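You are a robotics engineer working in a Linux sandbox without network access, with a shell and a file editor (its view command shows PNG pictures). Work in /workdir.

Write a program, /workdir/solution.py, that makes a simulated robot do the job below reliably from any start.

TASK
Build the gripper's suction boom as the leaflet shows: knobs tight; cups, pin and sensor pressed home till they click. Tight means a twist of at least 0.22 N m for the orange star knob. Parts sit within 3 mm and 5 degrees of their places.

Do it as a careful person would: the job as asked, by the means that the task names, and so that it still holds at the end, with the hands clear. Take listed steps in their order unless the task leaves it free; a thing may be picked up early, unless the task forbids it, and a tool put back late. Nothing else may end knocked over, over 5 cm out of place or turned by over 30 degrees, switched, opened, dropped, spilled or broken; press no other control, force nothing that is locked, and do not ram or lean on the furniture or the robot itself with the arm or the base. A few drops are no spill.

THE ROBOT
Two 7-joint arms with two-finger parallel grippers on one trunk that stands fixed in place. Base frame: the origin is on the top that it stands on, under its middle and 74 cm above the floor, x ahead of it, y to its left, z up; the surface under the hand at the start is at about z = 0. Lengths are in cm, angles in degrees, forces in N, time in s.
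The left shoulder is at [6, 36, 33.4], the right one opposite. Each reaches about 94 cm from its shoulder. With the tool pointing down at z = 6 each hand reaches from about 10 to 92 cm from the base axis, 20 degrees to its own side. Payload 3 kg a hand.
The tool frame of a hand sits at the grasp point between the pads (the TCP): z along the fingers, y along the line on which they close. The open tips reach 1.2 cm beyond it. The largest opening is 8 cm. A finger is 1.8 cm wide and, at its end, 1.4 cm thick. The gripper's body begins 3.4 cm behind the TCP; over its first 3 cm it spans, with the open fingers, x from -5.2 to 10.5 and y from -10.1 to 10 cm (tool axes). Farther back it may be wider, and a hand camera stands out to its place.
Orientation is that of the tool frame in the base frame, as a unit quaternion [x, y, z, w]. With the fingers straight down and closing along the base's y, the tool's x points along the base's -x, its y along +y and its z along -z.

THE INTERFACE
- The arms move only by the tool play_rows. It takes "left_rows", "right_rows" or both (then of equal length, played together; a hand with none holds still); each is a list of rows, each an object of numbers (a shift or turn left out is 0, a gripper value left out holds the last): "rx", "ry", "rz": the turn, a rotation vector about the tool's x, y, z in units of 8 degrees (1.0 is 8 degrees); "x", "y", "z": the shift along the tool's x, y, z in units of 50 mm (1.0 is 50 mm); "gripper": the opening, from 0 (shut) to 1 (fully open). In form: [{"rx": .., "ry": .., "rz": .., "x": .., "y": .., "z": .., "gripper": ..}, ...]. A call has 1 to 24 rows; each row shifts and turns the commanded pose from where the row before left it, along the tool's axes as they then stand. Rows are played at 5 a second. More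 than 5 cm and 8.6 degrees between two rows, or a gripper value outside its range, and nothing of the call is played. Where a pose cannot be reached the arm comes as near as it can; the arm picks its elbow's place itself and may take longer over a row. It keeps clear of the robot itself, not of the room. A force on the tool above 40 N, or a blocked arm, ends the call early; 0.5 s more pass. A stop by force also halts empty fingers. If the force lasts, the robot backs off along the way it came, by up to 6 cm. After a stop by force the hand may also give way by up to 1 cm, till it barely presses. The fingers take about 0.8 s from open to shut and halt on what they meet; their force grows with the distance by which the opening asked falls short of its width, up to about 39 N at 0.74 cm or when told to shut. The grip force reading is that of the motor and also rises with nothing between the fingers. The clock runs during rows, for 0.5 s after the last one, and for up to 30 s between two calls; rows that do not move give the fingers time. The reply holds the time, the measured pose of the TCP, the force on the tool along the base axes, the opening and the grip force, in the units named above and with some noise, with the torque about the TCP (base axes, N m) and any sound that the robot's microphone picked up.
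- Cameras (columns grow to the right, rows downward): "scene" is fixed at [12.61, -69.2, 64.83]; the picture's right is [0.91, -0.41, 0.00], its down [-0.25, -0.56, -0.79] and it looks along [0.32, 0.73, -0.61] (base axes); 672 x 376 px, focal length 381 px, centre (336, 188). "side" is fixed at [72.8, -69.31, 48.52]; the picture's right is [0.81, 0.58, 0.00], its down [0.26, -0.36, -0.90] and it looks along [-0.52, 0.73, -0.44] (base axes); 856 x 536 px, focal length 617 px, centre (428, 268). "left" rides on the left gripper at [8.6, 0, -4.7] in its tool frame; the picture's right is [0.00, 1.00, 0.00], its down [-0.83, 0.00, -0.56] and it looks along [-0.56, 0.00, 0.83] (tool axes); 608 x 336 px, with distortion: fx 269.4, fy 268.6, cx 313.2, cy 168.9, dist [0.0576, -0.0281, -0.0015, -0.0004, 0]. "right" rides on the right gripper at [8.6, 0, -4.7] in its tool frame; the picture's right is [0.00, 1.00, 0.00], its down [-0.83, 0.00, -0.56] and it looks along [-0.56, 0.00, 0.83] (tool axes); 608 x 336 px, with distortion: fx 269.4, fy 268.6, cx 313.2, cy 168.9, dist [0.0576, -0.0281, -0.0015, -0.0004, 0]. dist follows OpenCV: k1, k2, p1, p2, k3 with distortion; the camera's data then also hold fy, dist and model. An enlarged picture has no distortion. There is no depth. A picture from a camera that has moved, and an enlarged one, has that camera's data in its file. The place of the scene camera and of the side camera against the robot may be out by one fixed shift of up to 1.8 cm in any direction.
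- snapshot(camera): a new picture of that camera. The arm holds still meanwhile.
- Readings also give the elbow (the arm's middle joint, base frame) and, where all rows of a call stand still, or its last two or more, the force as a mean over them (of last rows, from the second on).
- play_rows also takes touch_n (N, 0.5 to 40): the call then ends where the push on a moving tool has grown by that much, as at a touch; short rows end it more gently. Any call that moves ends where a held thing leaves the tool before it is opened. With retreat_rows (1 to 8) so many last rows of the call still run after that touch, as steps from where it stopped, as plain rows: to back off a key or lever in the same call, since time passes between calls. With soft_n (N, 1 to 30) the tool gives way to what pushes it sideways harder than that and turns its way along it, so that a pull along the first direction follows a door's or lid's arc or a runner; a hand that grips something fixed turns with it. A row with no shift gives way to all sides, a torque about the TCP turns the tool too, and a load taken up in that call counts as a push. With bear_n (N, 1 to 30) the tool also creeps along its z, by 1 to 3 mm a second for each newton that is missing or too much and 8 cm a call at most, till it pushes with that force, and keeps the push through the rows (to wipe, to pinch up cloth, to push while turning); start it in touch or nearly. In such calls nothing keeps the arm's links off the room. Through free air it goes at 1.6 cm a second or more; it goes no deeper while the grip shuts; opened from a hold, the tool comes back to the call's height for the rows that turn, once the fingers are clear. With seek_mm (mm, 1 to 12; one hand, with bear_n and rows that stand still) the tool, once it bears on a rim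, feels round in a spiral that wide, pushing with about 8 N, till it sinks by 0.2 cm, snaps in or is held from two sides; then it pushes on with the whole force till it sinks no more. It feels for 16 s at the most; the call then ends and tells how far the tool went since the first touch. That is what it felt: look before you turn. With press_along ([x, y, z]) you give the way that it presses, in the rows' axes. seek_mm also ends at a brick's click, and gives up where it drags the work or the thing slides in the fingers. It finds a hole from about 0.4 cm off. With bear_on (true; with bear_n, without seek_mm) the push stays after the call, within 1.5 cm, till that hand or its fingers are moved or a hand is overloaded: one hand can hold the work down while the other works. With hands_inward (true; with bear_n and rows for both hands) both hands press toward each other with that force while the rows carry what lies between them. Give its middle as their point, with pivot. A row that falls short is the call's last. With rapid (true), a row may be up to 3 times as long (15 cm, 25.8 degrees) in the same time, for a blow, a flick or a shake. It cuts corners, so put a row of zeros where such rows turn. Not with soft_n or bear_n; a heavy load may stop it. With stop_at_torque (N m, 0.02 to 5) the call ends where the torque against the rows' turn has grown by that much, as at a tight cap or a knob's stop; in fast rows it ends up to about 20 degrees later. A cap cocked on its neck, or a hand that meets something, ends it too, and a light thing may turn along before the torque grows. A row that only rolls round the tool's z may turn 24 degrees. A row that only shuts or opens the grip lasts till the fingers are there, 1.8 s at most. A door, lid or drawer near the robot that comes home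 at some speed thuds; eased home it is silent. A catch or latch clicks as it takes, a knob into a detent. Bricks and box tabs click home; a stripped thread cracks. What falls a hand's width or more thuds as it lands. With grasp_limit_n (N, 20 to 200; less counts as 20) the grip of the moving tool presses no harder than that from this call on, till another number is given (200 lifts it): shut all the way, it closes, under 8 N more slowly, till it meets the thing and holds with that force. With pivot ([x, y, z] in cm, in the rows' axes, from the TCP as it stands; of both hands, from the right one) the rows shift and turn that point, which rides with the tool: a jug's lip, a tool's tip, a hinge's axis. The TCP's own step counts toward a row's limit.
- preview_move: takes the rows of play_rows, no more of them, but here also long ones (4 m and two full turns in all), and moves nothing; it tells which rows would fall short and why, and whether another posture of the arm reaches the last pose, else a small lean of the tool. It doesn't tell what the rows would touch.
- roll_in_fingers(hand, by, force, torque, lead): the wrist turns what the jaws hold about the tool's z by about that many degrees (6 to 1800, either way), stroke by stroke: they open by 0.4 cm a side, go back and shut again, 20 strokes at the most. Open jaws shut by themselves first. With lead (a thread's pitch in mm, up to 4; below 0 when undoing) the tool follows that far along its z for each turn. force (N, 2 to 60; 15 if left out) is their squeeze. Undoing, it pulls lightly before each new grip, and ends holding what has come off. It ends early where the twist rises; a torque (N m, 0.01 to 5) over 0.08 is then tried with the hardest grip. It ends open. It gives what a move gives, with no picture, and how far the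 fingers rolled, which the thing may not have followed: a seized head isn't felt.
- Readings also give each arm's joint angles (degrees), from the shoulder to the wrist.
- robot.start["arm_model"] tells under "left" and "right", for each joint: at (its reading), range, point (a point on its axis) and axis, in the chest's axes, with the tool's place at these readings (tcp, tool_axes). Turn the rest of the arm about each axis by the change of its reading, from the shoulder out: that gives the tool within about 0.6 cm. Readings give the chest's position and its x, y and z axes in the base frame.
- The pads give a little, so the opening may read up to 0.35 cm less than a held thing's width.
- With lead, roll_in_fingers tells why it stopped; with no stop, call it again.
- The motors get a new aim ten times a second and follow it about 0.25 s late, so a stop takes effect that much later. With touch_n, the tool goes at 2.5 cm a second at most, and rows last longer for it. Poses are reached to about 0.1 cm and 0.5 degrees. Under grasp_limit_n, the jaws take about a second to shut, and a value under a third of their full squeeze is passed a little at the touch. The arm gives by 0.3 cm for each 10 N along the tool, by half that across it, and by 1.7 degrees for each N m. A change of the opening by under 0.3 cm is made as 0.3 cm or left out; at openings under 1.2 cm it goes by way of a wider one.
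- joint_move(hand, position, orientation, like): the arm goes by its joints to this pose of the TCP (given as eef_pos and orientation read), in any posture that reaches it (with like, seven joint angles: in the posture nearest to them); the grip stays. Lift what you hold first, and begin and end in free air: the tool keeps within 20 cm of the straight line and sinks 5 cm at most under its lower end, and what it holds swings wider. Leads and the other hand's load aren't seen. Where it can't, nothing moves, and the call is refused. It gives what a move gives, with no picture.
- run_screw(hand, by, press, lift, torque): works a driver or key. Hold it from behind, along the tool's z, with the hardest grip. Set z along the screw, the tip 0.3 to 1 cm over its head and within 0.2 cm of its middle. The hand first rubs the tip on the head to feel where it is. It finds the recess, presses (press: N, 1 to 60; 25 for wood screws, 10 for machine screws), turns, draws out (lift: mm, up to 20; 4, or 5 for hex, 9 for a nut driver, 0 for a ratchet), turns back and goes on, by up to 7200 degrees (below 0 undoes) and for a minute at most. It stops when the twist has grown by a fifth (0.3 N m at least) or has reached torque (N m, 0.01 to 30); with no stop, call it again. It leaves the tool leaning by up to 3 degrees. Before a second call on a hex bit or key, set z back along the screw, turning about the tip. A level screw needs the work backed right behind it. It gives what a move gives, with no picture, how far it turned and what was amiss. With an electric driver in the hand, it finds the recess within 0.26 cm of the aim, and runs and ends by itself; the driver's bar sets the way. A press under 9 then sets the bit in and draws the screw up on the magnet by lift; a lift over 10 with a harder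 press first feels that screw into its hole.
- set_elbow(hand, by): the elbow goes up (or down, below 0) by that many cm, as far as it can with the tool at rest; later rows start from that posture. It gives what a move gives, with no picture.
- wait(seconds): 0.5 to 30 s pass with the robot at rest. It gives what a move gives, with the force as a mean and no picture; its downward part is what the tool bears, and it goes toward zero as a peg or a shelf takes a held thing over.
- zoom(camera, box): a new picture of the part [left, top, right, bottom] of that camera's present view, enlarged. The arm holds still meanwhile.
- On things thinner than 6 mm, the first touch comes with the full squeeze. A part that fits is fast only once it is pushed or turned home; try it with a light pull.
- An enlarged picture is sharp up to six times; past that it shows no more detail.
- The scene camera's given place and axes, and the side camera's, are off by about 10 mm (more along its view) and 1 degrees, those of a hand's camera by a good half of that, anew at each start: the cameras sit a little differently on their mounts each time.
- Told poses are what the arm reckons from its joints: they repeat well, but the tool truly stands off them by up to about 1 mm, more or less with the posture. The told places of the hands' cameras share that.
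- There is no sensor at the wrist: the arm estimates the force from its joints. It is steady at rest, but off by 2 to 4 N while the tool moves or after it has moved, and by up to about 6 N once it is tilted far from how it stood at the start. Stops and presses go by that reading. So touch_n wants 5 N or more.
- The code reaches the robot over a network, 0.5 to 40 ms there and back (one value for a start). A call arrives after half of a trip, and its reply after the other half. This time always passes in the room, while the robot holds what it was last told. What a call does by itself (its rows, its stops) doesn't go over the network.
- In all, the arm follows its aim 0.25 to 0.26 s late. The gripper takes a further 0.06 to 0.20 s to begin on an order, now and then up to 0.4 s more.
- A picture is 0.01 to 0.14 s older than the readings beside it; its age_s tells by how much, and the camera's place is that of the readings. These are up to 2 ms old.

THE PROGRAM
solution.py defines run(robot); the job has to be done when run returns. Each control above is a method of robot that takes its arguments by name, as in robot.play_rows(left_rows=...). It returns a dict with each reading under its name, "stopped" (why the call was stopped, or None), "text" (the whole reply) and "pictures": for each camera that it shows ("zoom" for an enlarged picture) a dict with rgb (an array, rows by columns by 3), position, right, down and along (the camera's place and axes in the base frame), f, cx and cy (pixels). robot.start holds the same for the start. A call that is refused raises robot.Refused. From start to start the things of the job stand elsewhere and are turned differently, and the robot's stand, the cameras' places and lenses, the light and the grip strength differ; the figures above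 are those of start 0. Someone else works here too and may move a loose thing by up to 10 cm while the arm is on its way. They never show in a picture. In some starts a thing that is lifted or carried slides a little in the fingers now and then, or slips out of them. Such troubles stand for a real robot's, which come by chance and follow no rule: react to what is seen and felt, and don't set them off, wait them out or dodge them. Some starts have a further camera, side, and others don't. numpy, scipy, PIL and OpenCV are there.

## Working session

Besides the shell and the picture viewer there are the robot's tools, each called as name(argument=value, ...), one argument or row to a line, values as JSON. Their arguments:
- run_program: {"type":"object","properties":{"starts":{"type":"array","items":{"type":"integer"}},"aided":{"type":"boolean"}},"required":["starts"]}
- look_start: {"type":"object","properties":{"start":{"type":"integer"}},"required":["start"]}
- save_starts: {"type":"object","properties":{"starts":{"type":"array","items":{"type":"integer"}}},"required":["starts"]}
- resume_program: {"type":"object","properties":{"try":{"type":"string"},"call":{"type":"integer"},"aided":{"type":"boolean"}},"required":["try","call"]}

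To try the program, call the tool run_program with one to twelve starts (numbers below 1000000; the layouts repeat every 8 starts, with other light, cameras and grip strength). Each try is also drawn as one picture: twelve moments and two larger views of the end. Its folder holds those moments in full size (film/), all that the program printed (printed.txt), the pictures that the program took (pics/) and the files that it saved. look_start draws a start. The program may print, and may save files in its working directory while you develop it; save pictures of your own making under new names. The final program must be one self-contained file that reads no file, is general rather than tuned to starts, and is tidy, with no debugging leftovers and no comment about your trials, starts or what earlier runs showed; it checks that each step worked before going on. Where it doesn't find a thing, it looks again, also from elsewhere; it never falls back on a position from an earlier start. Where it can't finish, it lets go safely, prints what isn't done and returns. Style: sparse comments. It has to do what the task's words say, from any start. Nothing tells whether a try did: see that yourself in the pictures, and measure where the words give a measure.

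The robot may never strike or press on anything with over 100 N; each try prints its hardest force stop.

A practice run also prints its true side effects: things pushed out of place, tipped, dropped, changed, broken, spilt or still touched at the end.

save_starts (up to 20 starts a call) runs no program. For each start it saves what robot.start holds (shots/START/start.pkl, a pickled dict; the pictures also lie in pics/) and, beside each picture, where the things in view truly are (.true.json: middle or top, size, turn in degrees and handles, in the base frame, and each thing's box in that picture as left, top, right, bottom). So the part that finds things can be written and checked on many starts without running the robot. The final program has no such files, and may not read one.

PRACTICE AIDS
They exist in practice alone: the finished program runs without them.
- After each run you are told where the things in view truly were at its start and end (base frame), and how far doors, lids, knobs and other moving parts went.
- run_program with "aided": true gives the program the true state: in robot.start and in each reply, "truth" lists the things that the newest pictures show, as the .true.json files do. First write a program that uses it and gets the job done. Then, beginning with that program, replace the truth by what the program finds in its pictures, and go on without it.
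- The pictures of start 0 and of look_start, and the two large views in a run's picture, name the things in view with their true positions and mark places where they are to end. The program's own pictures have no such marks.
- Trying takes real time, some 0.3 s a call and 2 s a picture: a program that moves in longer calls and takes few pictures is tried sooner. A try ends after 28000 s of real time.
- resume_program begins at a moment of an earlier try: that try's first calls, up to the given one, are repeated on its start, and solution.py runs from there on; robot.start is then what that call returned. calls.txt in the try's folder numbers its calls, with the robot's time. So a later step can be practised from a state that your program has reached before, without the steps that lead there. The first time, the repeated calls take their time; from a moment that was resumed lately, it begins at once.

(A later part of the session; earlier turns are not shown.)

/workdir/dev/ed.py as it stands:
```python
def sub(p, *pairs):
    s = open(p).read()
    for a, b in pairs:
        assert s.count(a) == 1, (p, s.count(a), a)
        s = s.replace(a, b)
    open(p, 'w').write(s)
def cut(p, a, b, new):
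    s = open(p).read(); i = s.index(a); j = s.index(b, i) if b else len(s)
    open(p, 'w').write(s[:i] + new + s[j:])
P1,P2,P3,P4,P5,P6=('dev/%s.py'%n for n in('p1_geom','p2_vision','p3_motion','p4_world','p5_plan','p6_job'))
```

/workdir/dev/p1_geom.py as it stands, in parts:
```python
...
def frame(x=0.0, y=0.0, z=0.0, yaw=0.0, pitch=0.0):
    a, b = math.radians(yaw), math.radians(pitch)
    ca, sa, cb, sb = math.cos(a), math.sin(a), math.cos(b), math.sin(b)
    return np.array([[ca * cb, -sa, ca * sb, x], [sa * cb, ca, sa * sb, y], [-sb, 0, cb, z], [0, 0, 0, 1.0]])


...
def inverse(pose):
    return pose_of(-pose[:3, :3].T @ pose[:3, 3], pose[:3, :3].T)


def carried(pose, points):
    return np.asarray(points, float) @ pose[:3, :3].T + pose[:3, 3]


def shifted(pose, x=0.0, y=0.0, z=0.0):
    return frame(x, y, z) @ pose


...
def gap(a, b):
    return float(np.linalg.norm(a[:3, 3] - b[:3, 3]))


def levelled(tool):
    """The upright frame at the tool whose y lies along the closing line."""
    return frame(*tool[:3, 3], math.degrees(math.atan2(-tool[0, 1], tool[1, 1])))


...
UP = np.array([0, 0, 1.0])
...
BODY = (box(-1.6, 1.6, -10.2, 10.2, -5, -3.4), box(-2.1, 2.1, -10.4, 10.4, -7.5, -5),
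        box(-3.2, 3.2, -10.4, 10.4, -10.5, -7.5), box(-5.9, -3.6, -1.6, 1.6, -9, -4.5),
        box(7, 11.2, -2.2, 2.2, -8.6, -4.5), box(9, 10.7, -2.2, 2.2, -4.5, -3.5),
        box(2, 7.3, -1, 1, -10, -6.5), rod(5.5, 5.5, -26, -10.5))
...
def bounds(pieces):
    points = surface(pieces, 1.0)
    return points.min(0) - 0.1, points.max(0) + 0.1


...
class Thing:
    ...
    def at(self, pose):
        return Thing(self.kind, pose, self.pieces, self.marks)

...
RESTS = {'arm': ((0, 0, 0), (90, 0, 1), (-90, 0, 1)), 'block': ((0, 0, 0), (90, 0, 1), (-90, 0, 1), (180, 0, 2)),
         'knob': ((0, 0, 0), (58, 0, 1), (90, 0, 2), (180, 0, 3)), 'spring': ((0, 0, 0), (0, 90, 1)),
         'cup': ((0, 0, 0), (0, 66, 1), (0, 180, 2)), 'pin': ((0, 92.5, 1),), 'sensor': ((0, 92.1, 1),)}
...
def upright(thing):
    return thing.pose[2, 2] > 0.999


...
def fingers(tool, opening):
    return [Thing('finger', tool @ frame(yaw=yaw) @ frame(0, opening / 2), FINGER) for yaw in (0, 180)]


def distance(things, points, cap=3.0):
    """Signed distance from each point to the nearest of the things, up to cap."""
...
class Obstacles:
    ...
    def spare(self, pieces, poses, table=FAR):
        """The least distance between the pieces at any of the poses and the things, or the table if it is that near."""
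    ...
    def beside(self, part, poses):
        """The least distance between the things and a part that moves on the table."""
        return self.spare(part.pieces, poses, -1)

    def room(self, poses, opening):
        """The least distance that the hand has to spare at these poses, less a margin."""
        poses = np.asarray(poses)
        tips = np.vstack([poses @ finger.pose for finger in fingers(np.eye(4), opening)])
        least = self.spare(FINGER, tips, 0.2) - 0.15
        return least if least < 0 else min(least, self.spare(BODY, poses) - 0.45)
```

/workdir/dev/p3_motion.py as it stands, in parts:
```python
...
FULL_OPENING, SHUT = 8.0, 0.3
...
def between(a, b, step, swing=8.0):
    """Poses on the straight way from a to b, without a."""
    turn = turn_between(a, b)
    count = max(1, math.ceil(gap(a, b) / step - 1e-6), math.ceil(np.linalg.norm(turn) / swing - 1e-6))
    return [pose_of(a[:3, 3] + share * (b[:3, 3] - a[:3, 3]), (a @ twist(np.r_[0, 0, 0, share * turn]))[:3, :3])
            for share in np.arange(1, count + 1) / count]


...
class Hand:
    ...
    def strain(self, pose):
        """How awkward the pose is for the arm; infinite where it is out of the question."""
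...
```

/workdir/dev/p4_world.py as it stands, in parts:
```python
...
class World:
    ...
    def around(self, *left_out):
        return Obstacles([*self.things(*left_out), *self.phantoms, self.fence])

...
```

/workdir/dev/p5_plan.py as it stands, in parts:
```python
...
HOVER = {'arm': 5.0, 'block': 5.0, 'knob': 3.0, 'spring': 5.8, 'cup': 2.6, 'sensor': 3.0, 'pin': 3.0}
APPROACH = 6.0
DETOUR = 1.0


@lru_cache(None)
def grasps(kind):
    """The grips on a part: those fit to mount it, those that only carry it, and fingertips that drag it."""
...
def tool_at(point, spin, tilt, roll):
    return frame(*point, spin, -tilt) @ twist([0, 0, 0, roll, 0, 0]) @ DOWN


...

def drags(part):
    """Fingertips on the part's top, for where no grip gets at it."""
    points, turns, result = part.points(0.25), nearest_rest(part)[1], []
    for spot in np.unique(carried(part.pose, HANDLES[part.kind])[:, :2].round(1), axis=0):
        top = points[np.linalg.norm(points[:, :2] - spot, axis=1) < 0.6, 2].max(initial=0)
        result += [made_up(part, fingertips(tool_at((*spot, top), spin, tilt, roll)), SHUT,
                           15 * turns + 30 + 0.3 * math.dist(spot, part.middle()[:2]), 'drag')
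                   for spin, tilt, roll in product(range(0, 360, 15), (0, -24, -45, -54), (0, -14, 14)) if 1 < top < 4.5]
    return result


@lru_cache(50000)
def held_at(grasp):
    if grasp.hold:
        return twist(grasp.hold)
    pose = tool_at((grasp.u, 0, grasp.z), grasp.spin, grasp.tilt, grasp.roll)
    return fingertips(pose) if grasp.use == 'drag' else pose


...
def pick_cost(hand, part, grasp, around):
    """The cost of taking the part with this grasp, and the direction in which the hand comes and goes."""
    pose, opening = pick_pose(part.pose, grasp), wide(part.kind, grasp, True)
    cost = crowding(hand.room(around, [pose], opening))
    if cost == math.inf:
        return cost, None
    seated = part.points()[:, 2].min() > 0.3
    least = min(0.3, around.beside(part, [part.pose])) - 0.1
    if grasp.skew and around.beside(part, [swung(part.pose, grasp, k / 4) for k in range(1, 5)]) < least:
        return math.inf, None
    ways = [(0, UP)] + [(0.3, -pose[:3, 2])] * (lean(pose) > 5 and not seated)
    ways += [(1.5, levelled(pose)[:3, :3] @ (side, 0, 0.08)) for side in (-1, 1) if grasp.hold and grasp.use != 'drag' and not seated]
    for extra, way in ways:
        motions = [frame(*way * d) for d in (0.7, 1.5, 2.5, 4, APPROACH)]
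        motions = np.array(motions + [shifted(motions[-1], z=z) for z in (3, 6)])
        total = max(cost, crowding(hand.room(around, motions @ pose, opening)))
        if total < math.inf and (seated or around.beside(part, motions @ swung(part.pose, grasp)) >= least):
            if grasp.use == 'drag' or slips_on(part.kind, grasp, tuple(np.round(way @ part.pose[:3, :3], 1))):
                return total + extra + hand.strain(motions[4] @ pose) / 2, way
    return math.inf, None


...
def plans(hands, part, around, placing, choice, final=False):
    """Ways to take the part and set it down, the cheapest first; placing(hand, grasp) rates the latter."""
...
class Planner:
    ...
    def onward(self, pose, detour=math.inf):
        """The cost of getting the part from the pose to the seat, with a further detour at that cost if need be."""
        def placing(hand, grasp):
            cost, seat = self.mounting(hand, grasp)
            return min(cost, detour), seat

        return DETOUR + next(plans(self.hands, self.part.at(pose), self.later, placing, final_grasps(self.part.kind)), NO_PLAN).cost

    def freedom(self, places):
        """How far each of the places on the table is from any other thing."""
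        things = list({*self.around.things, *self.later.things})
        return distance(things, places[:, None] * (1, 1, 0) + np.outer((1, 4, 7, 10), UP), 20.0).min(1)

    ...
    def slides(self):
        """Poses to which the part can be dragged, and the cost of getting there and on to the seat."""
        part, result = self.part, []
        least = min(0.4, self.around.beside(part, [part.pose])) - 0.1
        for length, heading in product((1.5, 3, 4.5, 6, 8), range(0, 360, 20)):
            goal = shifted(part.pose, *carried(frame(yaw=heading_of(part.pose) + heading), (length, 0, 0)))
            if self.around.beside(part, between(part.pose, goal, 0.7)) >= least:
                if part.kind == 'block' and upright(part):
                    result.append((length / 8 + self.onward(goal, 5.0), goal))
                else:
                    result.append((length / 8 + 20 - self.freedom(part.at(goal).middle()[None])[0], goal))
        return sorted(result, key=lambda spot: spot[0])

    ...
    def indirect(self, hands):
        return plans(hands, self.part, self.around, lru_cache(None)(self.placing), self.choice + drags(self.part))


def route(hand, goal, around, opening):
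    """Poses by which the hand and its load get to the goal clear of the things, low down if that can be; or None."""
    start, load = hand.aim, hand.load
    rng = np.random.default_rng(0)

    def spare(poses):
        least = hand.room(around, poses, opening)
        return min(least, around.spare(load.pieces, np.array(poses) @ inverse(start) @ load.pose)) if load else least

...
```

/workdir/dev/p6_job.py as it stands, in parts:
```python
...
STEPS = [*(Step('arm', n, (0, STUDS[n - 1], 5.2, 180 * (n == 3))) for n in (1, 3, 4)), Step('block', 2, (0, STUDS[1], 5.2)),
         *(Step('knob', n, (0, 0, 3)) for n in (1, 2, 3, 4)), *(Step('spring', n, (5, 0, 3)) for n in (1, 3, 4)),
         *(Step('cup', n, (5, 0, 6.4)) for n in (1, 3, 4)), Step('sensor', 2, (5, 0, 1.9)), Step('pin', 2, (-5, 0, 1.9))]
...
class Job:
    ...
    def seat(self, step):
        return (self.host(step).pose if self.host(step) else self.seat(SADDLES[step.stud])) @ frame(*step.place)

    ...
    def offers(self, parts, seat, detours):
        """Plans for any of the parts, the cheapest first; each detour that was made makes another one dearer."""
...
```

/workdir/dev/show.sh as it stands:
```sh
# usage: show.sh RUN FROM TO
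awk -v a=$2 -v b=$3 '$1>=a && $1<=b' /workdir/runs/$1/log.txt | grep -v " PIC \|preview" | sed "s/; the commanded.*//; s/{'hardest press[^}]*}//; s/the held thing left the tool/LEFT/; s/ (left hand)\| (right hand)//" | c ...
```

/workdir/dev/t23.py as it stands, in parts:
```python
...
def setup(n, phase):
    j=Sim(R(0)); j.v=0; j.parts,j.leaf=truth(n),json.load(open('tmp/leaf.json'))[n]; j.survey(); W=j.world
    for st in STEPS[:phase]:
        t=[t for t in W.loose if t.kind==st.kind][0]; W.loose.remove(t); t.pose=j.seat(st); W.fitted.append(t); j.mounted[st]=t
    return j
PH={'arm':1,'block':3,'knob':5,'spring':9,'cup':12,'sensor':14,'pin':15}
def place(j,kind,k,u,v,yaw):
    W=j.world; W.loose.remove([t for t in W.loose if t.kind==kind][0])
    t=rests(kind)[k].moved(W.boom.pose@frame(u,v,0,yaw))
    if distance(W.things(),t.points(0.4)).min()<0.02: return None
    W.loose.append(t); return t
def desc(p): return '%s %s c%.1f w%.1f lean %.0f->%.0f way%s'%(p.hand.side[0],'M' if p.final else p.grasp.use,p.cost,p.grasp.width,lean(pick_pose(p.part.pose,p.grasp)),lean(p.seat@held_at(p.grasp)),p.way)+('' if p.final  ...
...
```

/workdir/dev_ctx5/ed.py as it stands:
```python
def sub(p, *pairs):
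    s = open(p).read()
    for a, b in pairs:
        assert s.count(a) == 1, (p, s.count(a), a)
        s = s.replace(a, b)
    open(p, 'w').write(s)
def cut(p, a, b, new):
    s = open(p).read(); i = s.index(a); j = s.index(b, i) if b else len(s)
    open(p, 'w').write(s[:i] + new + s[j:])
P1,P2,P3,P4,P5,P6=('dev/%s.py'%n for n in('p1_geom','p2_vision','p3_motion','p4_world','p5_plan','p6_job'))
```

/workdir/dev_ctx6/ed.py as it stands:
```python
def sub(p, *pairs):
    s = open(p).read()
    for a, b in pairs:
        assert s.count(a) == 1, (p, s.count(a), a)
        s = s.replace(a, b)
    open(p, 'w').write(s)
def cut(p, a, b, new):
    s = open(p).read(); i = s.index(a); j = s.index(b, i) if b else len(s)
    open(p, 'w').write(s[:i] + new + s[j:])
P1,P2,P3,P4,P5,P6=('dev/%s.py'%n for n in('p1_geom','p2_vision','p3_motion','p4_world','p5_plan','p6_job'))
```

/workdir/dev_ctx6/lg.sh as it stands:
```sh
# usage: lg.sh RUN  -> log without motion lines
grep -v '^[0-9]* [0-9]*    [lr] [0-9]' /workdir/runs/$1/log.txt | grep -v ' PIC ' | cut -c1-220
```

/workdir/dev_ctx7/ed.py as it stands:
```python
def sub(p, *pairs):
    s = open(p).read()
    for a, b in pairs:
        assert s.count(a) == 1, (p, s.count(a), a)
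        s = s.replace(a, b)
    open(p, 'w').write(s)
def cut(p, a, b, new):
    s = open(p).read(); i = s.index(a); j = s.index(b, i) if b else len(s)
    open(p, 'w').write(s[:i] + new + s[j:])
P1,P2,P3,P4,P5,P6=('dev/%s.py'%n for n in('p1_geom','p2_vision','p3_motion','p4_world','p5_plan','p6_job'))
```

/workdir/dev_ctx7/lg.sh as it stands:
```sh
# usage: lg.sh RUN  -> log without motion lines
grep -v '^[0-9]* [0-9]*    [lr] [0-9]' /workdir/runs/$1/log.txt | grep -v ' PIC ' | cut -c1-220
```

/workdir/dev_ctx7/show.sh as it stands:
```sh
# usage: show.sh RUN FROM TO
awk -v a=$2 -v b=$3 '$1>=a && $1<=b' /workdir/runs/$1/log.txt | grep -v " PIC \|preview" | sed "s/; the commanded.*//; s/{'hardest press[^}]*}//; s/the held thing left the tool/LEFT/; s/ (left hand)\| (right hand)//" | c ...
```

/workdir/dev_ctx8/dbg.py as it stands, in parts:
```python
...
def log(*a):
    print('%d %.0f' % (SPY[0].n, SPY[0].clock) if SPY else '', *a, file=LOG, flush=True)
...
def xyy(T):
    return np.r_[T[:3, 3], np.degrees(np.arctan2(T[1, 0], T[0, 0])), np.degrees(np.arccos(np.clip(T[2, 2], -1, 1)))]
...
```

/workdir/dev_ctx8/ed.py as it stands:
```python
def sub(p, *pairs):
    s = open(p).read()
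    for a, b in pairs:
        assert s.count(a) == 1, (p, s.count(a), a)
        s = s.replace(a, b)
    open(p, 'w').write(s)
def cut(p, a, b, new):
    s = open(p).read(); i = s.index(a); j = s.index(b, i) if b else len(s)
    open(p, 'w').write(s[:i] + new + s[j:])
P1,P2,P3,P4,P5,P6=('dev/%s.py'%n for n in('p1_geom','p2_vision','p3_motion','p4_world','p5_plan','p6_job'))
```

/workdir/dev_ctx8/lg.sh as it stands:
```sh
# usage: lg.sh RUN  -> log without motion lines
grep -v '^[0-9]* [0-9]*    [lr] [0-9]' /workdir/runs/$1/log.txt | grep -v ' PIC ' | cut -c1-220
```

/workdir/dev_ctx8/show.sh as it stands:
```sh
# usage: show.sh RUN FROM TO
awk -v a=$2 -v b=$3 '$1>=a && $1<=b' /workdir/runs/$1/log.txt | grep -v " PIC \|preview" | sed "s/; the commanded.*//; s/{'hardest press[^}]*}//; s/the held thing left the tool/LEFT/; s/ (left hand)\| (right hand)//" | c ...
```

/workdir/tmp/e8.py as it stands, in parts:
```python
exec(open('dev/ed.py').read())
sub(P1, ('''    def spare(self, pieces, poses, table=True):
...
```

```bash
cd /workdir; sh dev/lg.sh 034_start2 | grep -n "PLAN.*drag\|TROUBLE\|FORCED\|NO ROUTE\|ENTER" | cut -c1-230 | head -30; n=$(grep "PLAN.*drag" runs/034_start2/log.txt | tail -1 | cut -d' ' -f1); echo $n; sh dev/show.sh 034_start2 $n $((n+24)) 230
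```

```text
29:87 134 TROUBLE the knob has been moved
36:104 157 ENTER knob [37.85 14.55  1.25] None False
141:332 506 FORCED DROP [41.03, 2.82, 13.51]
142:332 506 TROUBLE the right hand was stopped: the held thing left the tool
147:344 518 ENTER knob [36.91 -0.74  1.25] None False
150:350 529 ENTER knob [41.48 10.93  1.53] None False
161:384 592 ENTER knob [28.4  49.21  1.42] None False
172:417 649 ENTER knob [36.98 48.56  1.25] None False
183:439 679 FORCED DROP [31.51, 20.92, 16.17]
184:439 679 TROUBLE the left hand was stopped: the held thing left the tool
189:452 692 ENTER knob [44.33 27.59  1.25] None False
192:458 702 ENTER knob [40.35 22.55  1.42] None False
203:489 754 ENTER knob [38.   37.05  1.25] None False
423:1173 1947 FORCED DROP [49.8, 15.72, 16.34]
424:1173 1947 TROUBLE the left hand was stopped: the held thing left the tool
428:1185 1958 ENTER spring [35.75 11.5   1.  ] None False
431:1191 1965 PLAN spring left stage 69.26 [ 0.    0.    0.3   0.    0.    0.    0.   45.31] drag [ -2.72   0.86   3.63   6.25 126.66  47.14] lean 47 47 [ 0.6  -0.41  0.69] [36.72 12.75  1.   11.83 90.  ]
434:1199 1981 TROUBLE the left hand was stopped: stopped in row 6 (left hand): the force on the tool passed its limit at 52 N (the readings are from after the stop); the commanded pose is now the measured one
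436:1203 1984 TROUBLE something has been moved
440:1214 1995 ENTER spring [35.63 11.23  1.  ] None False
443:1220 2003 PLAN spring left stage 69.73 [ 0.    0.    0.3   0.    0.    0.    0.   45.01] drag [ -2.72   1.16   2.29  -1.8  131.99  28.42] lean 47 47 [ 0.69 -0.24  0.69] [35.01 13.79  1.   10.31 90.  ]
446:1228 2019 TROUBLE the left hand was stopped: stopped in row 3 (left hand): the force on the tool passed its limit at 48 N (the readings are from after the stop); the commanded pose is now the measured one
447:1228 2019 TROUBLE no hand can get at the part
448:1228 2019 TROUBLE no hand can get at the part
449:1246 2028 NO ROUTE 0 d1246.pkl
450:1246 2028 NO ROUTE 0 d1246.pkl
451:1246 2028 NO ROUTE 0 d1246.pkl
452:1246 2028 NO ROUTE 0 d1246.pkl
453:1246 2028 NO ROUTE 0 d1246.pkl
454:1246 2028 NO ROUTE 0 d1246.pkl
1220
1220 2003 PLAN spring left stage 69.73 [ 0.    0.    0.3   0.    0.    0.    0.   45.01] drag [ -2.72   1.16   2.29  -1.8  131.99  28.42] lean 47 47 [ 0.69 -0.24  0.69] [35.01 13.79  1.   10.31 90.  ]
1222 2006    l 6  [40.16, 11.06, 7.82] yaw -10 lean 46 F [-0.7, 2.1, 0.9] Tz 0.26 op 0.19 0.1 E [28 27 56] sw 9  
1223 2006 LAST [ 0.02 -0.03] [ 0.28  0.82 12.3 ]
1223 2006     truth err [0.05 0.03 0.  ]  tilt 90 vs 90.0
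1224 2007    l 1  [40.16, 11.06, 7.83] yaw -10 lean 46 F [-0.7, 2.1, 0.8] Tz 0.26 op 0.19 0.1 E [28 27 56] sw 9  
1225 2010    l 15 {'touch_n': 8} [36.01, 12.52, 4.01] yaw -10 lean 47 F [-0.7, 2.5, 0.1] Tz 0.43 op 0.19 0.0 E [28 27 56] sw 9  
1226 2013    l 10 {'bear_n': 9, 'bear_on': True} [34.87, 12.98, 2.66] yaw -11 lean 47 F [6.3, 2.5, 4.6] Tz 0.0 op 0.19 0.0 E [28 27 56] sw 9  
1227 2018    l 21 {'bear_n': 9, 'bear_on': True} [34.66, 15.84, 1.73] yaw -10 lean 47 F [0.2, -8.8, 9.6] Tz 0.18 op 0.32 3.8 E [28 28 56] sw 8  
1228 2019    l 7  [34.65, 16.14, 2.02] yaw -11 lean 48 F [1.6, 1.4, -1.7] Tz 0.27 op 0.19 0.1 E [28 28 56] sw 8 stopped in row 3: the force on the tool passed its limit at 48 N (the readings are from after the stop) 
1228 2019 TROUBLE the left hand was stopped: stopped in row 3: the force on the tool passed its limit at 48 N (the readings are from after the stop)
1228 2019 TROUBLE no hand can get at the part
1228 2019 TROUBLE no hand can get at the part
1230 2021    l 12  [34.67, 16.14, 2.19] yaw -12 lean 48 F [0.9, 2.7, -1.7] Tz 0.3 op 0.19 0.0 E [29 28 56] sw 9 stopped in row 2: the force on the tool passed its limit at 51 N (the readings are from after the stop) 
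1232 2022    l 24  [34.71, 16.1, 2.32] yaw -12 lean 48 F [0.3, 3.3, -1.0] Tz 0.2 op 0.19 0.0 E [29 28 56] sw 9 stopped in row 2: the force on the tool passed its limit at 49 N (the readings are from after the stop) 
1234 2023    l 21  [34.67, 16.14, 2.35] yaw -12 lean 49 F [0.3, 2.9, -2.0] Tz 0.45 op 0.19 0.0 E [29 28 56] sw 9 stopped in row 2: the force on the tool passed its limit at 57 N (the readings are from after the stop) 
1236 2024    l 12  [34.67, 16.15, 2.43] yaw -12 lean 49 F [2.1, 2.0, -1.9] Tz 0.49 op 0.19 0.1 E [29 28 56] sw 9 stopped in row 2: the force on the tool passed its limit at 50 N (the readings are from after the stop) 
1238 2025    l 13  [34.7, 16.18, 2.52] yaw -12 lean 50 F [1.1, 1.9, -0.8] Tz 0.33 op 0.19 0.1 E [29 28 56] sw 9 stopped in row 2: the force on the tool passed its limit at 60 N (the readings are from after the stop) 
1240 2026    l 12  [34.67, 16.2, 2.51] yaw -13 lean 50 F [0.7, 2.0, -1.9] Tz 0.34 op 0.19 0.0 E [29 28 56] sw 9 stopped in row 2: the force on the tool passed its limit at 52 N (the readings are from after the stop) 
1242 2026    l 12  [34.64, 16.21, 2.51] yaw -13 lean 51 F [-0.4, 2.2, -2.6] Tz 0.38 op 0.19 0.0 E [29 28 55] sw 9 stopped in row 2: the force on the tool passed its limit at 50 N (the readings are from after the stop) 
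1244 2027    l 11  [34.7, 16.22, 2.63] yaw -13 lean 51 F [-2.2, 3.3, 0.3] Tz 0.33 op 0.19 0.0 E [29 28 55] sw 9 stopped in row 2: the force on the tool passed its limit at 54 N (the readings are from after the stop) 
```

```bash
cd /workdir; cp -r dev dev_ctx9; cat dev/sim.py | head -80
```

```text
import sys,pickle,json,time
for f in ('p1_geom','p2_vision','p3_motion','p4_world','p5_plan','p6_job'): exec(open(f'dev/{f}.py').read())
np.set_printoptions(precision=1,suppress=True,linewidth=170)
def log(*a):
    if a[0] in ('NO ROUTE','TROUBLE'): print('  ',*a)
def dump(x): return ''
def xyy(T): return np.r_[T[:2,3],np.degrees(np.arctan2(T[1,0],T[0,0]))]
KN={'black cup arm':'arm','yellow stem spring':'spring','red locator block':'block','blue bellows cup':'cup','tall locating pin':'pin','orange-tipped sensor':'sensor','orange star knob':'knob'}
LEAF={0:(53.7,-1,0.3),1:(45.6,21,3),7:(55,14.6,-2.5)}
class R:
    class Refused(Exception): pass
    def __init__(s,n): s.start=pickle.load(open(f'shots/{n}/start.pkl','rb'))
def truth(n):
    T={}
    import glob
    for m in (n,n+8):
        for f in glob.glob(f'shots/{m}/pics/*.true.json'):
            d=json.load(open(f)); d=d['things'] if isinstance(d,dict) else d
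            for t in d:
                k=KN.get(t['name']); x,y,_=t['centre']
                if k and all(q!=k or abs(a-x)+abs(b-y)>1 for q,a,b in T): T[k,x,y]=Thing(k,frame(x,y,t['foot_top_z'][0],t['yaw']+90+30*(k=='knob'))@frame(-2.3*(k=='arm')))
    return list(T.values())
Hand.reaches=lambda s,p:max(map(s.strain,p))<math.inf
def teleport(s,poses,opening=None,**k):
    s.aim=poses[-1]; s.op=s.op if opening is None else opening
    if s.load: TOPS.append(round(max(p[2,3] for p in poses)))
TOPS=[]; Hand.op=8; Hand.opening=property(lambda s:s.op)
Hand.go=teleport; Hand.raise_elbow=lambda s:None
class Sim(Job):
    def survey(s):
        W=s.world; W.loose=s.parts; pin=[t for t in W.loose if t.kind=='pin'][0].pose[:2,3]
        W.boom=Thing('boom',frame(pin[0]+4,pin[1]+40)); W.rack=Thing('rack',frame(pin[0]+3,pin[1])); x,y,a=s.leaf
        W.fence.pose=frame(30,pin[1]+104); W.fixed+=[W.boom,W.rack,Thing('leaflet',frame(x,y,.3,a,30))]+[Thing('strip', shifted(c.pose, z=-0.8)) for c in W.loose if c.kind == 'cup']
    def search(s): pass
    def measure(s,*a): pass
    def approach(s,plan,replan):
        mounting=plan.seat[2,3]>1
        g=plan.grasp; t=time.process_time()
        print('  %s %s %s c%.1f u%g sp%d ti%d sk%d st%d ro%d w%g'%(plan.part.kind,plan.hand.side[0],'M' if mounting else 'STAGE' if g.use!='drag' else 'DRAG',plan.cost,g.u,g.spin,g.tilt,g.skew,g.stroke,g.roll,g.width),xyy(plan.part.pose),'' if mounting else xyy(plan.seat),'%.0fs'%(t-s.t)) if (plan.cost>3.5 or plan.part.kind=='block' or not mounting or s.v) else 0; s.t=t
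        s.look_down(plan.hand,plan.part.pose[:3,3]); h=plan.hand; s.travel(h,shifted(pick_pose(plan.part.pose,g),*plan.way*APPROACH),wide(plan.part.kind,g,True))
        if g.use!='drag':
            s.world.loose.remove(plan.part); h.load=plan.part.at(shifted(swung(plan.part.pose,g),*plan.way*APPROACH))
            try: s.travel(h,s.tool_for(h,plan.seat,HOVER[plan.part.kind] if mounting else 3))
            finally: h.load=None; s.world.loose.append(plan.part)
            h.aim=shifted(plan.seat@held_at(g),z=5)
        return plan
    def mount(s,plan): s.world.loose.remove(plan.part); plan.part.pose=plan.seat; s.world.fitted.append(plan.part)
    def relocate(s,plan): plan.part.pose=plan.seat
def random_layout(n):
    rng=np.random.default_rng(n); U=rng.uniform
    dx,dy=rng.choice([0,0,0,-5,5]),rng.choice([-10,-5,0,0,5,10,15]); O=frame(dx,dy)
    P=[Thing('pin',O@frame(26,-37,.5)),Thing('sensor',O@frame(32,-37,.5))]+[Thing('cup',O@frame(43,y,.8)) for y in(-19,-27,-35)]
    leaf=(U(50.5,55.5)+dx,U(-5,15)+dy,U(-4,12))
    F=[Thing('boom',O@frame(30,3)),Thing('rack',O@frame(29,-37)),Thing('leaflet',frame(*leaf[:2],.3,leaf[2],30)),Thing('base',frame(6,36)),Thing('base',frame(6,-36))]
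    for k,c,xs,ys,a in(('block',1,(16,33),(-29,-23),25),('arm',3,(14,39),(28,50),35),('spring',3,(34,51),(24,46),0),('knob',4,(33.5,47),(-8,24),30)):
        while sum(t.kind==k for t in P)<c:
            t=Thing(k,O@frame(U(*xs),U(*ys),0,U(-a,a))); q=t.points(); 
            if min(distance(P+F,q*(1,1,0)+(0,0,z)).min() for z in (0.3,2,4))>(0.1 if k=='block' else .4) and distance(P[5:],q,9.).min()>1.8: P.append(t)
    return P,leaf
def blockonly(j):
    j.survey(); W=j.world; b=W.boom
    for t,v,y in zip([t for t in W.loose if t.kind=='arm' and j.v==-1],(STUDS[0],*STUDS[2:]),(0,180,0)): W.loose.remove(t); t.pose=b.pose@frame(0,v,5.2,y); W.fitted.append(t)
    for k in range(5):
        if j.work_on(STEPS[3],k): break
if __name__=='__main__':
  for n in map(int,sys.argv[2:]):
    j=Sim(R(0)); j.v=int(sys.argv[1]); j.parts,j.leaf=(truth(n),json.load(open('tmp/leaf.json'))[n]) if n<8 else random_layout(n); j.t=t0=time.process_time(); print('L',n,[xyy(t.pose)[:2]-(26,-37) for t in j.parts if t.kind=='pin'][0],[xyy(t.pose) for t in j.parts if t.kind=='block'][0])
    try: j.build() if j.v>=0 else blockonly(j)
    except Trouble as e: print('  FAILED',e)
    print('  total %.0fs'%(time.process_time()-t0),TOPS); TOPS.clear()
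```

```bash
cd /workdir; cat > /tmp/e1.py <<'EOF'
exec(open('dev/ed.py').read())
cut(P5,'def drags(part):','@lru_cache(50000)','')
sub(P5,("lru_cache(None)(self.placing), self.choice + drags(self.part))","lru_cache(None)(self.placing), self.choice)"),
("""                if part.kind == 'block' and upright(part):
                    result.append((length / 8 + self.onward(goal, 5.0), goal))
                else:
                    result.append((length / 8 + 20 - self.freedom(part.at(goal).middle()[None])[0], goal))
""","""                result.append((length / 8 + self.onward(goal, 5.0), goal))
"""),
("if grasp.hold and grasp.use != 'drag' and not seated]","if grasp.hold and not seated]"),
("def route(hand, goal, around, opening):",'''def shoved(part, balls, strokes):
    """The part's poses at each step while each set of balls goes through its stroke; it stays where they would ride over it."""
    middle = part.middle()
    inertia = ((part.points() - middle)[:, :2] ** 2).sum(1).mean()
    poses, sound, result = np.tile(frame(*middle), (len(balls), 1, 1)), True, []
    for share in np.linspace(0, 1, 31):
        local = (balls + share * strokes[:, None] - poses[:, None, :3, 3]) @ poses[:, :3, :3]
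        nearest = local[np.arange(len(local)), distance([part], local + middle, 1.0).argmin(1)]
        here, *beside = distance([part], nearest + middle + 0.05 * np.eye(4, 3, -1)[:, None], 1.0)
        push = (here - beside).T / 0.05
        sound &= (here > BALL) | (push[:, 2] > -0.62)
        lever = np.cross(nearest, push)[:, 2] / inertia
        amount = sound * np.maximum(0, BALL - here) / (1 + lever ** 2 * inertia)
        motions = np.tile(np.eye(4), (len(balls), 1, 1))
        motions[:, :3, :3] = Rotation.from_rotvec(np.outer(amount * lever, UP)).as_matrix()
        motions[:, :2, 3] = amount[:, None] * push[:, :2]
        poses = poses @ motions
        result.append(poses @ frame(*-middle) @ part.pose)
    return np.array(result)


def sweeps(hands, world, part, rod=None, grasp=None):
    """Strokes that push the part into the open, with the rod in that grasp or else with the shut fingers; the best first."""
    everything, others, rng = world.around(rod), world.around(rod, part), np.random.default_rng()
    held = [Thing(rod.kind, inverse(held_at(grasp)))] if rod else []
    opening = grasp.width if rod else SHUT
    balls = carried(held[0].pose, np.outer(np.linspace(0.7, 6.1, 10), UP)) if rod else FINGER_BALLS
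    solid = np.vstack([thing.points(1.0) for thing in (*fingers(np.eye(4), opening), Thing('', np.eye(4), BODY), *held)])

    def free(hand, around, poses):
        return (max(map(hand.strain, poses)) < 8 and hand.room(around, poses, opening) > 0.1
                and all(around.spare(thing.pieces, poses @ thing.pose, 0.2) > 0.2 for thing in held))

    def openness(poses):
        ends = np.array(bounds(part.pieces)) * ((1, 0, 0) if part.kind in ('arm', 'block') else UP)
        points = np.linspace(*ends, 3) @ poses[..., :3, :3].swapaxes(-1, -2) + poses[..., None, :3, 3]
        aside = np.minimum(np.abs(carried(inverse(world.boom.pose), points)[..., 0]), 13)
        return (aside.max(-1) + aside[..., 1]) / 3 + distance(others.things, points[..., 1, :] * (1, 1, 0) + UP, 8.0) / 3

    @lru_cache(None)
    def way_in(k):
        hand, start = starts[k]
        for way in (UP, -start[:3, 2], *((start @ thing.pose)[:3, 2] for thing in held), *levelled(start)[:3, :1].T * [[1], [-1]]):
            way = [shifted(start, *way * d) for d in range(1, 9)]
            if free(hand, everything, np.array(way + [shifted(way[-1], z=z) for z in (2, 4, 6, 9)])):
                return way[-1]
        return None

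    starts = []
    for spot in rng.choice(part.points(), 2500) + rng.normal(0, 1.8, (2500, 3)):
        start = tool_at((0, 0, 0), rng.uniform(0, 360), rng.uniform(-54, 32), rng.normal(0, 8))
        lowest = min(carried(start, balls), key=lambda ball: ball[2])
        start = shifted(start, *(spot - lowest)[:2], 0.55 - carried(start, solid)[:, 2].min())
        hand = min(hands, key=lambda hand: hand.strain(start))
        if len(starts) < 200 and free(hand, everything, start[None]):
            starts.append((hand, start))
    ways = list(product(range(len(starts)), carried(frame(), [frame(yaw=yaw)[:3, 0] * 9 for yaw in range(0, 360, 20)])))
    if not ways:
        return
    outcomes = np.array([shoved(part, np.array([carried(starts[k][1], balls) + np.cross(stroke, UP) * miss for k, stroke in ways]),
                                np.array([stroke for _, stroke in ways]))[::5] for miss in (-0.025, 0.025)])
    gains = openness(outcomes).min(0) - openness(part.pose)
    for length, n in np.argwhere(gains > 0.4)[np.argsort(-gains[gains > 0.4], kind='stable')]:
        (hand, start), end = starts[ways[n][0]], shifted(starts[ways[n][0]][1], *ways[n][1] * length / 6)
        if way_in(ways[n][0]) is not None and free(hand, others, end[None]) and free(hand, others, np.array(between(start, end, 1.0))):
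            if others.beside(part, outcomes[0, 1:length + 1, n]) > min(0.2, others.beside(part, [part.pose])) - 0.1:
                yield Sweep(gains[length, n], hand, rod, grasp, (way_in(ways[n][0]), start, end), outcomes[0, length, n])


def route(hand, goal, around, opening):'''),
("APPROACH = 6.0\n","""APPROACH = 6.0
Sweep = namedtuple('Sweep', 'gain hand rod grasp poses outcome')
BALL = 0.8
FINGER_BALLS = np.array([(0, y, z) for y in (-0.7, 0.7) for z in np.linspace(0.4, -1.6, 5)])
"""))
EOF
python /tmp/e1.py
cat > dev/t24.py <<'EOF'
# offline: sweeps
import sys; ARGS=sys.argv[1:]; sys.argv=['x','none']
exec(open('dev/t23.py').read())
def best_sweep(j,t,verbose=False):
    W=j.world; out=[]
    opts=[(j.hands,None,None)]
    for rod in [r for r in W.loose if r.kind=='pin' and r is not t and upright(r)]:
        for tilt in (0,-24,24,35,-45):
            G=[g._replace(z=8.1) for g in grasps('pin') if g.tilt==tilt]
            H=[h for h in j.hands if next(plans([h],rod,W.around(rod),lambda *_:(0,frame()),G),None)]
            if H: opts.append((H,rod,G[0]))
    for H,rod,g in opts:
        t0=time.time(); s=next(sweeps(H,W,t,rod,g),None)
        if verbose: print('    ',g and g.tilt,[h.side[0] for h in H],s and '%.1f'%s.gain,'%.0fs'%(time.time()-t0),flush=True)
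        if s: out.append(s)
    return max(out,key=lambda s:s.gain-(1 if s.rod else 0),default=None)
def uv(j,t): return carried(inverse(j.world.boom.pose),t.middle())[:2].round(1)
def chain2(j,t,st,verbose=False):
    out=[]
    for n in range(6):
        p=next(j.offers([t],j.seat(st),n),None)
        if p: return out+[desc(p).split(' way')[0]]
        s=best_sweep(j,t,verbose)
        if not s: return out+['NONE']
        t.pose=s.outcome; P=s.poses[1]
        out.append('%s %s g%.1f tilt%.0f yaw%.0f len%.0f ->%s'%(s.hand.side[0],'rod%d'%s.grasp.tilt if s.rod else 'fing',s.gain,np.degrees(np.arcsin(-P[2,0])),xyy(levelled(P))[2],gap(*s.poses[1:]),uv(j,t)))
    return out+['LOOP']
if ARGS[0]=='near':
  for seed in range(int(ARGS[1]),int(ARGS[2])):
    rng=np.random.default_rng(seed); kind=['knob','spring','cup','knob','spring','arm','block','sensor','pin'][seed%9]; t=None
    while not t:
        L=int(rng.integers(8)); j=setup(L,PH[kind]); k=int(rng.integers(len(RESTS[kind]))); u,v,yaw=rng.uniform(-8,8),rng.uniform(-26,26),rng.uniform(0,360)
        t=place(j,kind,k,u,v,yaw)
    t0=time.time(); print(seed,'L%d'%L,kind,k,'(%.1f %.0f %.0f)'%(u,v,yaw),' | '.join(chain2(j,t,STEPS[PH[kind]],len(ARGS)>3)),'%.0fs'%(time.time()-t0),flush=True)
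EOF
export OMP_NUM_THREADS=1 OPENBLAS_NUM_THREADS=1; (timeout 500 python dev/t24.py near 0 5 v > tmp/a.txt 2>&1 &  timeout 500 python dev/t24.py near 5 10 v > tmp/b.txt 2>&1; wait); cat tmp/a.txt tmp/b.txt
```

```text
0 L1 knob 3 (6.6 6 263) l carry c36.1 w3.4 lean 40->21 15s
     None ['l', 'r'] None 1s
     0 ['l'] 1.5 1s
     -24 ['l'] 1.8 1s
     24 ['l'] 1.3 1s
     35 ['l', 'r'] 0.8 1s
     -45 ['l', 'r'] 1.0 1s
1 L3 spring 1 (7.2 -19 342) l rod-24 g1.8 tilt-53 yaw-52 len7 ->[ 11.4 -14.4] | r scoop c24.7 w3.7 lean 18->18 10s
     None ['l', 'r'] None 1s
     0 ['l'] None 1s
     24 ['l'] None 1s
     35 ['l', 'r'] None 1s
     -45 ['l', 'r'] None 1s
2 L2 cup 1 (3.7 -16 20) NONE 6s
     None ['l', 'r'] None 1s
     35 ['r'] None 1s
     -45 ['r'] 1.3 1s
     None ['l', 'r'] None 1s
     35 ['r'] 3.7 1s
     -45 ['r'] 3.5 1s
3 L6 knob 0 (-4.2 16 210) r rod-45 g1.3 tilt15 yaw-8 len8 ->[-5.6 11.4] | r rod35 g3.7 tilt8 yaw166 len9 ->[-11.4   9.2] | r M c2.1 w3.3 lean 0->0 7s
     None ['l', 'r'] None 1s
     35 ['r'] 2.3 1s
     -45 ['r'] 1.8 1s
4 L5 spring 1 (0.2 25 29) r rod35 g2.3 tilt8 yaw55 len4 ->[ 3.4 24.8] | l scoop c29.7 w3.7 lean 45->45 5s
5 L2 arm 1 (7.6 21 304) l carry c23.1 w5.6 lean 33->33 6s
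     None ['l', 'r'] None 1s
     35 ['r'] 0.4 1s
     -45 ['r'] 1.5 1s
     None ['l', 'r'] None 1s
     35 ['r'] None 0s
     -45 ['r'] None 1s
6 L5 block 2 (-6.0 -23 306) r rod-45 g1.5 tilt0 yaw157 len4 ->[ -7.9 -20.8] | NONE 9s
     None ['l', 'r'] None 1s
     0 ['l'] None 1s
     24 ['l'] 3.5 1s
     35 ['l', 'r'] 1.0 1s
     -45 ['l', 'r'] 1.7 1s
7 L7 sensor 0 (6.4 14 81) l rod24 g3.5 tilt-48 yaw74 len9 ->[ 8.7 12.2] | l M c3.7 w1.8 lean 40->52 6s
     None ['l', 'r'] None 1s
8 L5 pin 0 (7.8 -9 284) NONE 2s
     None ['l', 'r'] None 1s
     0 ['l'] None 1s
     -24 ['l'] None 1s
     24 ['l'] None 1s
     35 ['l', 'r'] None 1s
     -45 ['l', 'r'] None 1s
9 L3 knob 3 (-3.4 5 280) NONE 5s
```

```bash
cd /workdir; sed -i 's/rng.choice(part.points(), 2500) + rng.normal(0, 1.8, (2500, 3))/rng.choice(part.points(), NS) + rng.normal(0, 1.8, (NS, 3))/; s/if len(starts) < 200 and free/if len(starts) < NS \/ 12 and free/' dev/p5_plan.py; sed -i 's/^    gains = openness(outcomes).min(0) - openness(part.pose)/&\n    log("DIAG", len(starts), sum(way_in(k) is not None for k in range(len(starts))), (gains > 0.4).any(0).sum(), gains.max().round(1))/' dev/p5_plan.py
sed -i 's/^def best_sweep/NS=20000\ndef log(*a):\n    if len(ARGS)>3 and a[0]=="DIAG": print("     ",*a)\ndef best_sweep/' dev/t24.py
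export OMP_NUM_THREADS=1 OPENBLAS_NUM_THREADS=1; (timeout 500 python dev/t24.py near 2 3 v > tmp/a.txt 2>&1 &  timeout 500 python dev/t24.py near 8 10 v > tmp/b.txt 2>&1; wait); cat tmp/a.txt tmp/b.txt
```

```text
      DIAG 10 8 0 0.0
     None ['l', 'r'] None 6s
      DIAG 551 513 22 1.9
     0 ['l'] None 8s
      DIAG 418 381 48 3.4
     24 ['l'] None 8s
      DIAG 305 281 27 3.7
     35 ['l', 'r'] None 8s
      DIAG 291 269 17 2.5
     -45 ['l', 'r'] None 8s
2 L2 cup 1 (3.7 -16 20) NONE 41s
      DIAG 211 192 1 0.6
     None ['l', 'r'] None 7s
8 L5 pin 0 (7.8 -9 284) NONE 8s
     None ['l', 'r'] None 5s
      DIAG 74 60 13 4.5
     0 ['l'] None 4s
      DIAG 153 100 14 2.3
     -24 ['l'] None 5s
      DIAG 165 115 34 3.9
     24 ['l'] None 5s
      DIAG 430 205 87 4.2
     35 ['l', 'r'] None 9s
      DIAG 507 184 53 3.9
     -45 ['l', 'r'] None 8s
9 L3 knob 3 (-3.4 5 280) NONE 38s
```

```bash
cd /workdir; cat > /tmp/e2.py <<'EOF'
exec(open('dev/ed.py').read())
cut(P5,'    def openness(poses):','    @lru_cache(None)\n    def way_in','''    def openness(poses):
        """How far the part lies out from the boom and from other things, and how much headroom there is beside it."""
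        ends = np.array(bounds(part.pieces)) * ((1, 0, 0) if part.kind in ('arm', 'block') else UP)
        points = np.linspace(*ends, 3) @ poses[..., :3, :3].swapaxes(-1, -2) + poses[..., None, :3, 3]
        u, v, _ = np.moveaxis(carried(inverse(world.boom.pose), points), -1, 0)
        aside = np.minimum(np.abs(u), 13)
        porch = np.stack([np.sign(u) * np.maximum(aside, 9), v, 0 * v + 7.6], -1)[..., 1, :]
        room = distance(others.things, np.array([points[..., 1, :] * (1, 1, 0) + UP, carried(world.boom.pose, porch)]), 7.0)
        return (aside.max(-1) + aside[..., 1] + room.sum(0)) / 3

''')
sub(P5,('''    log("DIAG", len(starts), sum(way_in(k) is not None for k in range(len(starts))), (gains > 0.4).any(0).sum(), gains.max().round(1))\n''',''))
EOF
python /tmp/e2.py; sed -i 's/^NS=20000/NS=10000/' dev/t24.py
export OMP_NUM_THREADS=1 OPENBLAS_NUM_THREADS=1; (timeout 1500 python dev/t24.py near 0 18 > tmp/a.txt 2>&1 &  timeout 1500 python dev/t24.py near 18 36 > tmp/b.txt 2>&1; wait); cat tmp/a.txt tmp/b.txt
```

```text
0 L1 knob 3 (6.6 6 263) l carry c36.1 w3.4 lean 40->21 14s
1 L3 spring 1 (7.2 -19 342) l rod0 g2.3 tilt-41 yaw-30 len9 ->[ 11.8 -14.5] | r scoop c24.2 w3.8 lean 18->18 27s
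2 L2 cup 1 (3.7 -16 20) NONE 19s
3 L6 knob 0 (-4.2 16 210) r rod35 g2.4 tilt-5 yaw133 len7 ->[-7.2 12.4] | l M c5.1 w3.2 lean 12->12 11s
4 L5 spring 1 (0.2 25 29) r rod35 g4.5 tilt-27 yaw54 len9 ->[-5.4 29.3] | r scoop c22.8 w3.3 lean 0->0 15s
5 L2 arm 1 (7.6 21 304) l carry c23.1 w5.6 lean 33->33 4s
6 L5 block 2 (-6.0 -23 306) r rod-45 g2.2 tilt-4 yaw106 len4 ->[ -8.5 -20. ] | r rod35 g0.7 tilt-20 yaw-69 len4 ->[ -9.8 -17.8] | NONE 25s
7 L7 sensor 0 (6.4 14 81) l rod-45 g5.7 tilt24 yaw-100 len9 ->[12.4 11.6] | l M c6.3 w1.8 lean 40->52 20s
8 L5 pin 0 (7.8 -9 284) NONE 3s
9 L3 knob 3 (-3.4 5 280) NONE 16s
10 L6 spring 1 (-4.7 17 54) r rod35 g2.9 tilt4 yaw-116 len6 ->[-9.4 20.3] | l carry c21.2 w3.2 lean 0->0 13s
11 L3 cup 0 (6.9 -22 47) r M c1.8 w4.1 lean 24->24 0s
12 L4 knob 1 (7.1 -16 65) l rod24 g5.9 tilt-22 yaw-49 len9 ->[ 12.8 -10.9] | r carry c8.9 w3.4 lean 0->51 28s
13 L7 spring 1 (5.7 16 94) l rod35 g6.7 tilt-0 yaw-78 len9 ->[12.4 14.6] | l carry c8.2 w2.0 lean 18->54 25s
14 L2 arm 0 (-7.5 22 271) r carry c3.2 w1.2 lean 0->0 0s
15 L7 block 1 (7.6 14 313) l carry c25.6 w1.2 lean 33->33 8s
16 L0 sensor 0 (-7.3 16 67) l rod0 g4.5 tilt5 yaw-10 len8 ->[-13.8  16.5] | r carry c26.8 w1.8 lean 0->0 21s
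17 L5 pin 0 (-5.4 3 133) NONE 3s
18 L7 knob 1 (3.5 -11 30) l rod0 g0.8 tilt31 yaw-152 len5 ->[  5.2 -15.2] | l rod24 g2.4 tilt-11 yaw40 len6 ->[  9.3 -17.7] | l rod0 g4.1 tilt-40 yaw28 len8 ->[ 12.8 -13.3] | l carry c22.1 w3.4 lean 18->18 63s
19 L4 spring 0 (6.8 -12 22) l rod24 g5.2 tilt-33 yaw-41 len9 ->[12.1 -5.9] | l M c0.3 w1.9 lean 0->0 23s
20 L5 cup 0 (-6.8 -23 291) r rod-45 g1.7 tilt17 yaw98 len8 ->[ -9.2 -21.8] | NONE 12s
21 L2 knob 3 (1.7 11 32) NONE 16s
22 L0 spring 0 (7.8 18 301) l rod0 g6.4 tilt-38 yaw-53 len9 ->[13.3 23.9] | l M c0.2 w1.9 lean 0->0 21s
23 L1 arm 1 (2.9 6 267) NONE 24s
24 L5 block 2 (-5.7 13 295) l carry c24.3 w5.6 lean 18->18 7s
25 L4 sensor 0 (-8.0 -15 132) r scoop c26.8 w4.5 lean 0->0 2s
26 L3 pin 0 (5.0 3 228) NONE 3s
27 L3 knob 3 (4.6 -25 72) l rod24 g3.2 tilt1 yaw-47 len8 ->[  9.6 -27. ] | NONE 70s
28 L5 spring 1 (6.2 14 12) r rod35 g3.7 tilt-17 yaw48 len7 ->[10.6  9. ] | l carry c21.2 w3.2 lean 45->0 15s
29 L4 cup 0 (-7.7 -6 137) r rod35 g5.4 tilt3 yaw112 len9 ->[-13.1 -10. ] | r M c1.0 w4.1 lean 12->12 18s
30 L1 knob 3 (5.9 -9 39) l rod24 g6.2 tilt-11 yaw44 len9 ->[ 13.5 -10.1] | r carry c36.6 w3.4 lean 33->21 47s
31 L4 spring 1 (-6.9 9 170) r rod35 g4.9 tilt16 yaw119 len9 ->[-11.8  13. ] | r scoop c28.5 w3.3 lean 0->0 21s
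32 L3 arm 1 (7.1 -8 357) l carry c21.3 w3.0 lean 18->18 6s
33 L1 block 3 (-7.7 1 156) r rod-45 g1.1 tilt-1 yaw84 len4 ->[-10.2   1.6] | r rod-45 g1.1 tilt6 yaw76 len4 ->[-14.2   1.4] | r carry c27.4 w5.6 lean 10->57 37s
34 L0 sensor 0 (6.0 -13 234) l rod-45 g2.0 tilt13 yaw-131 len6 ->[ 10.1 -16.9] | l rod0 g4.0 tilt25 yaw107 len9 ->[ 15.7 -11. ] | l carry c20.4 w1.8 lean 0->0 44s
35 L2 pin 0 (-6.5 -26 163) NONE 3s
```

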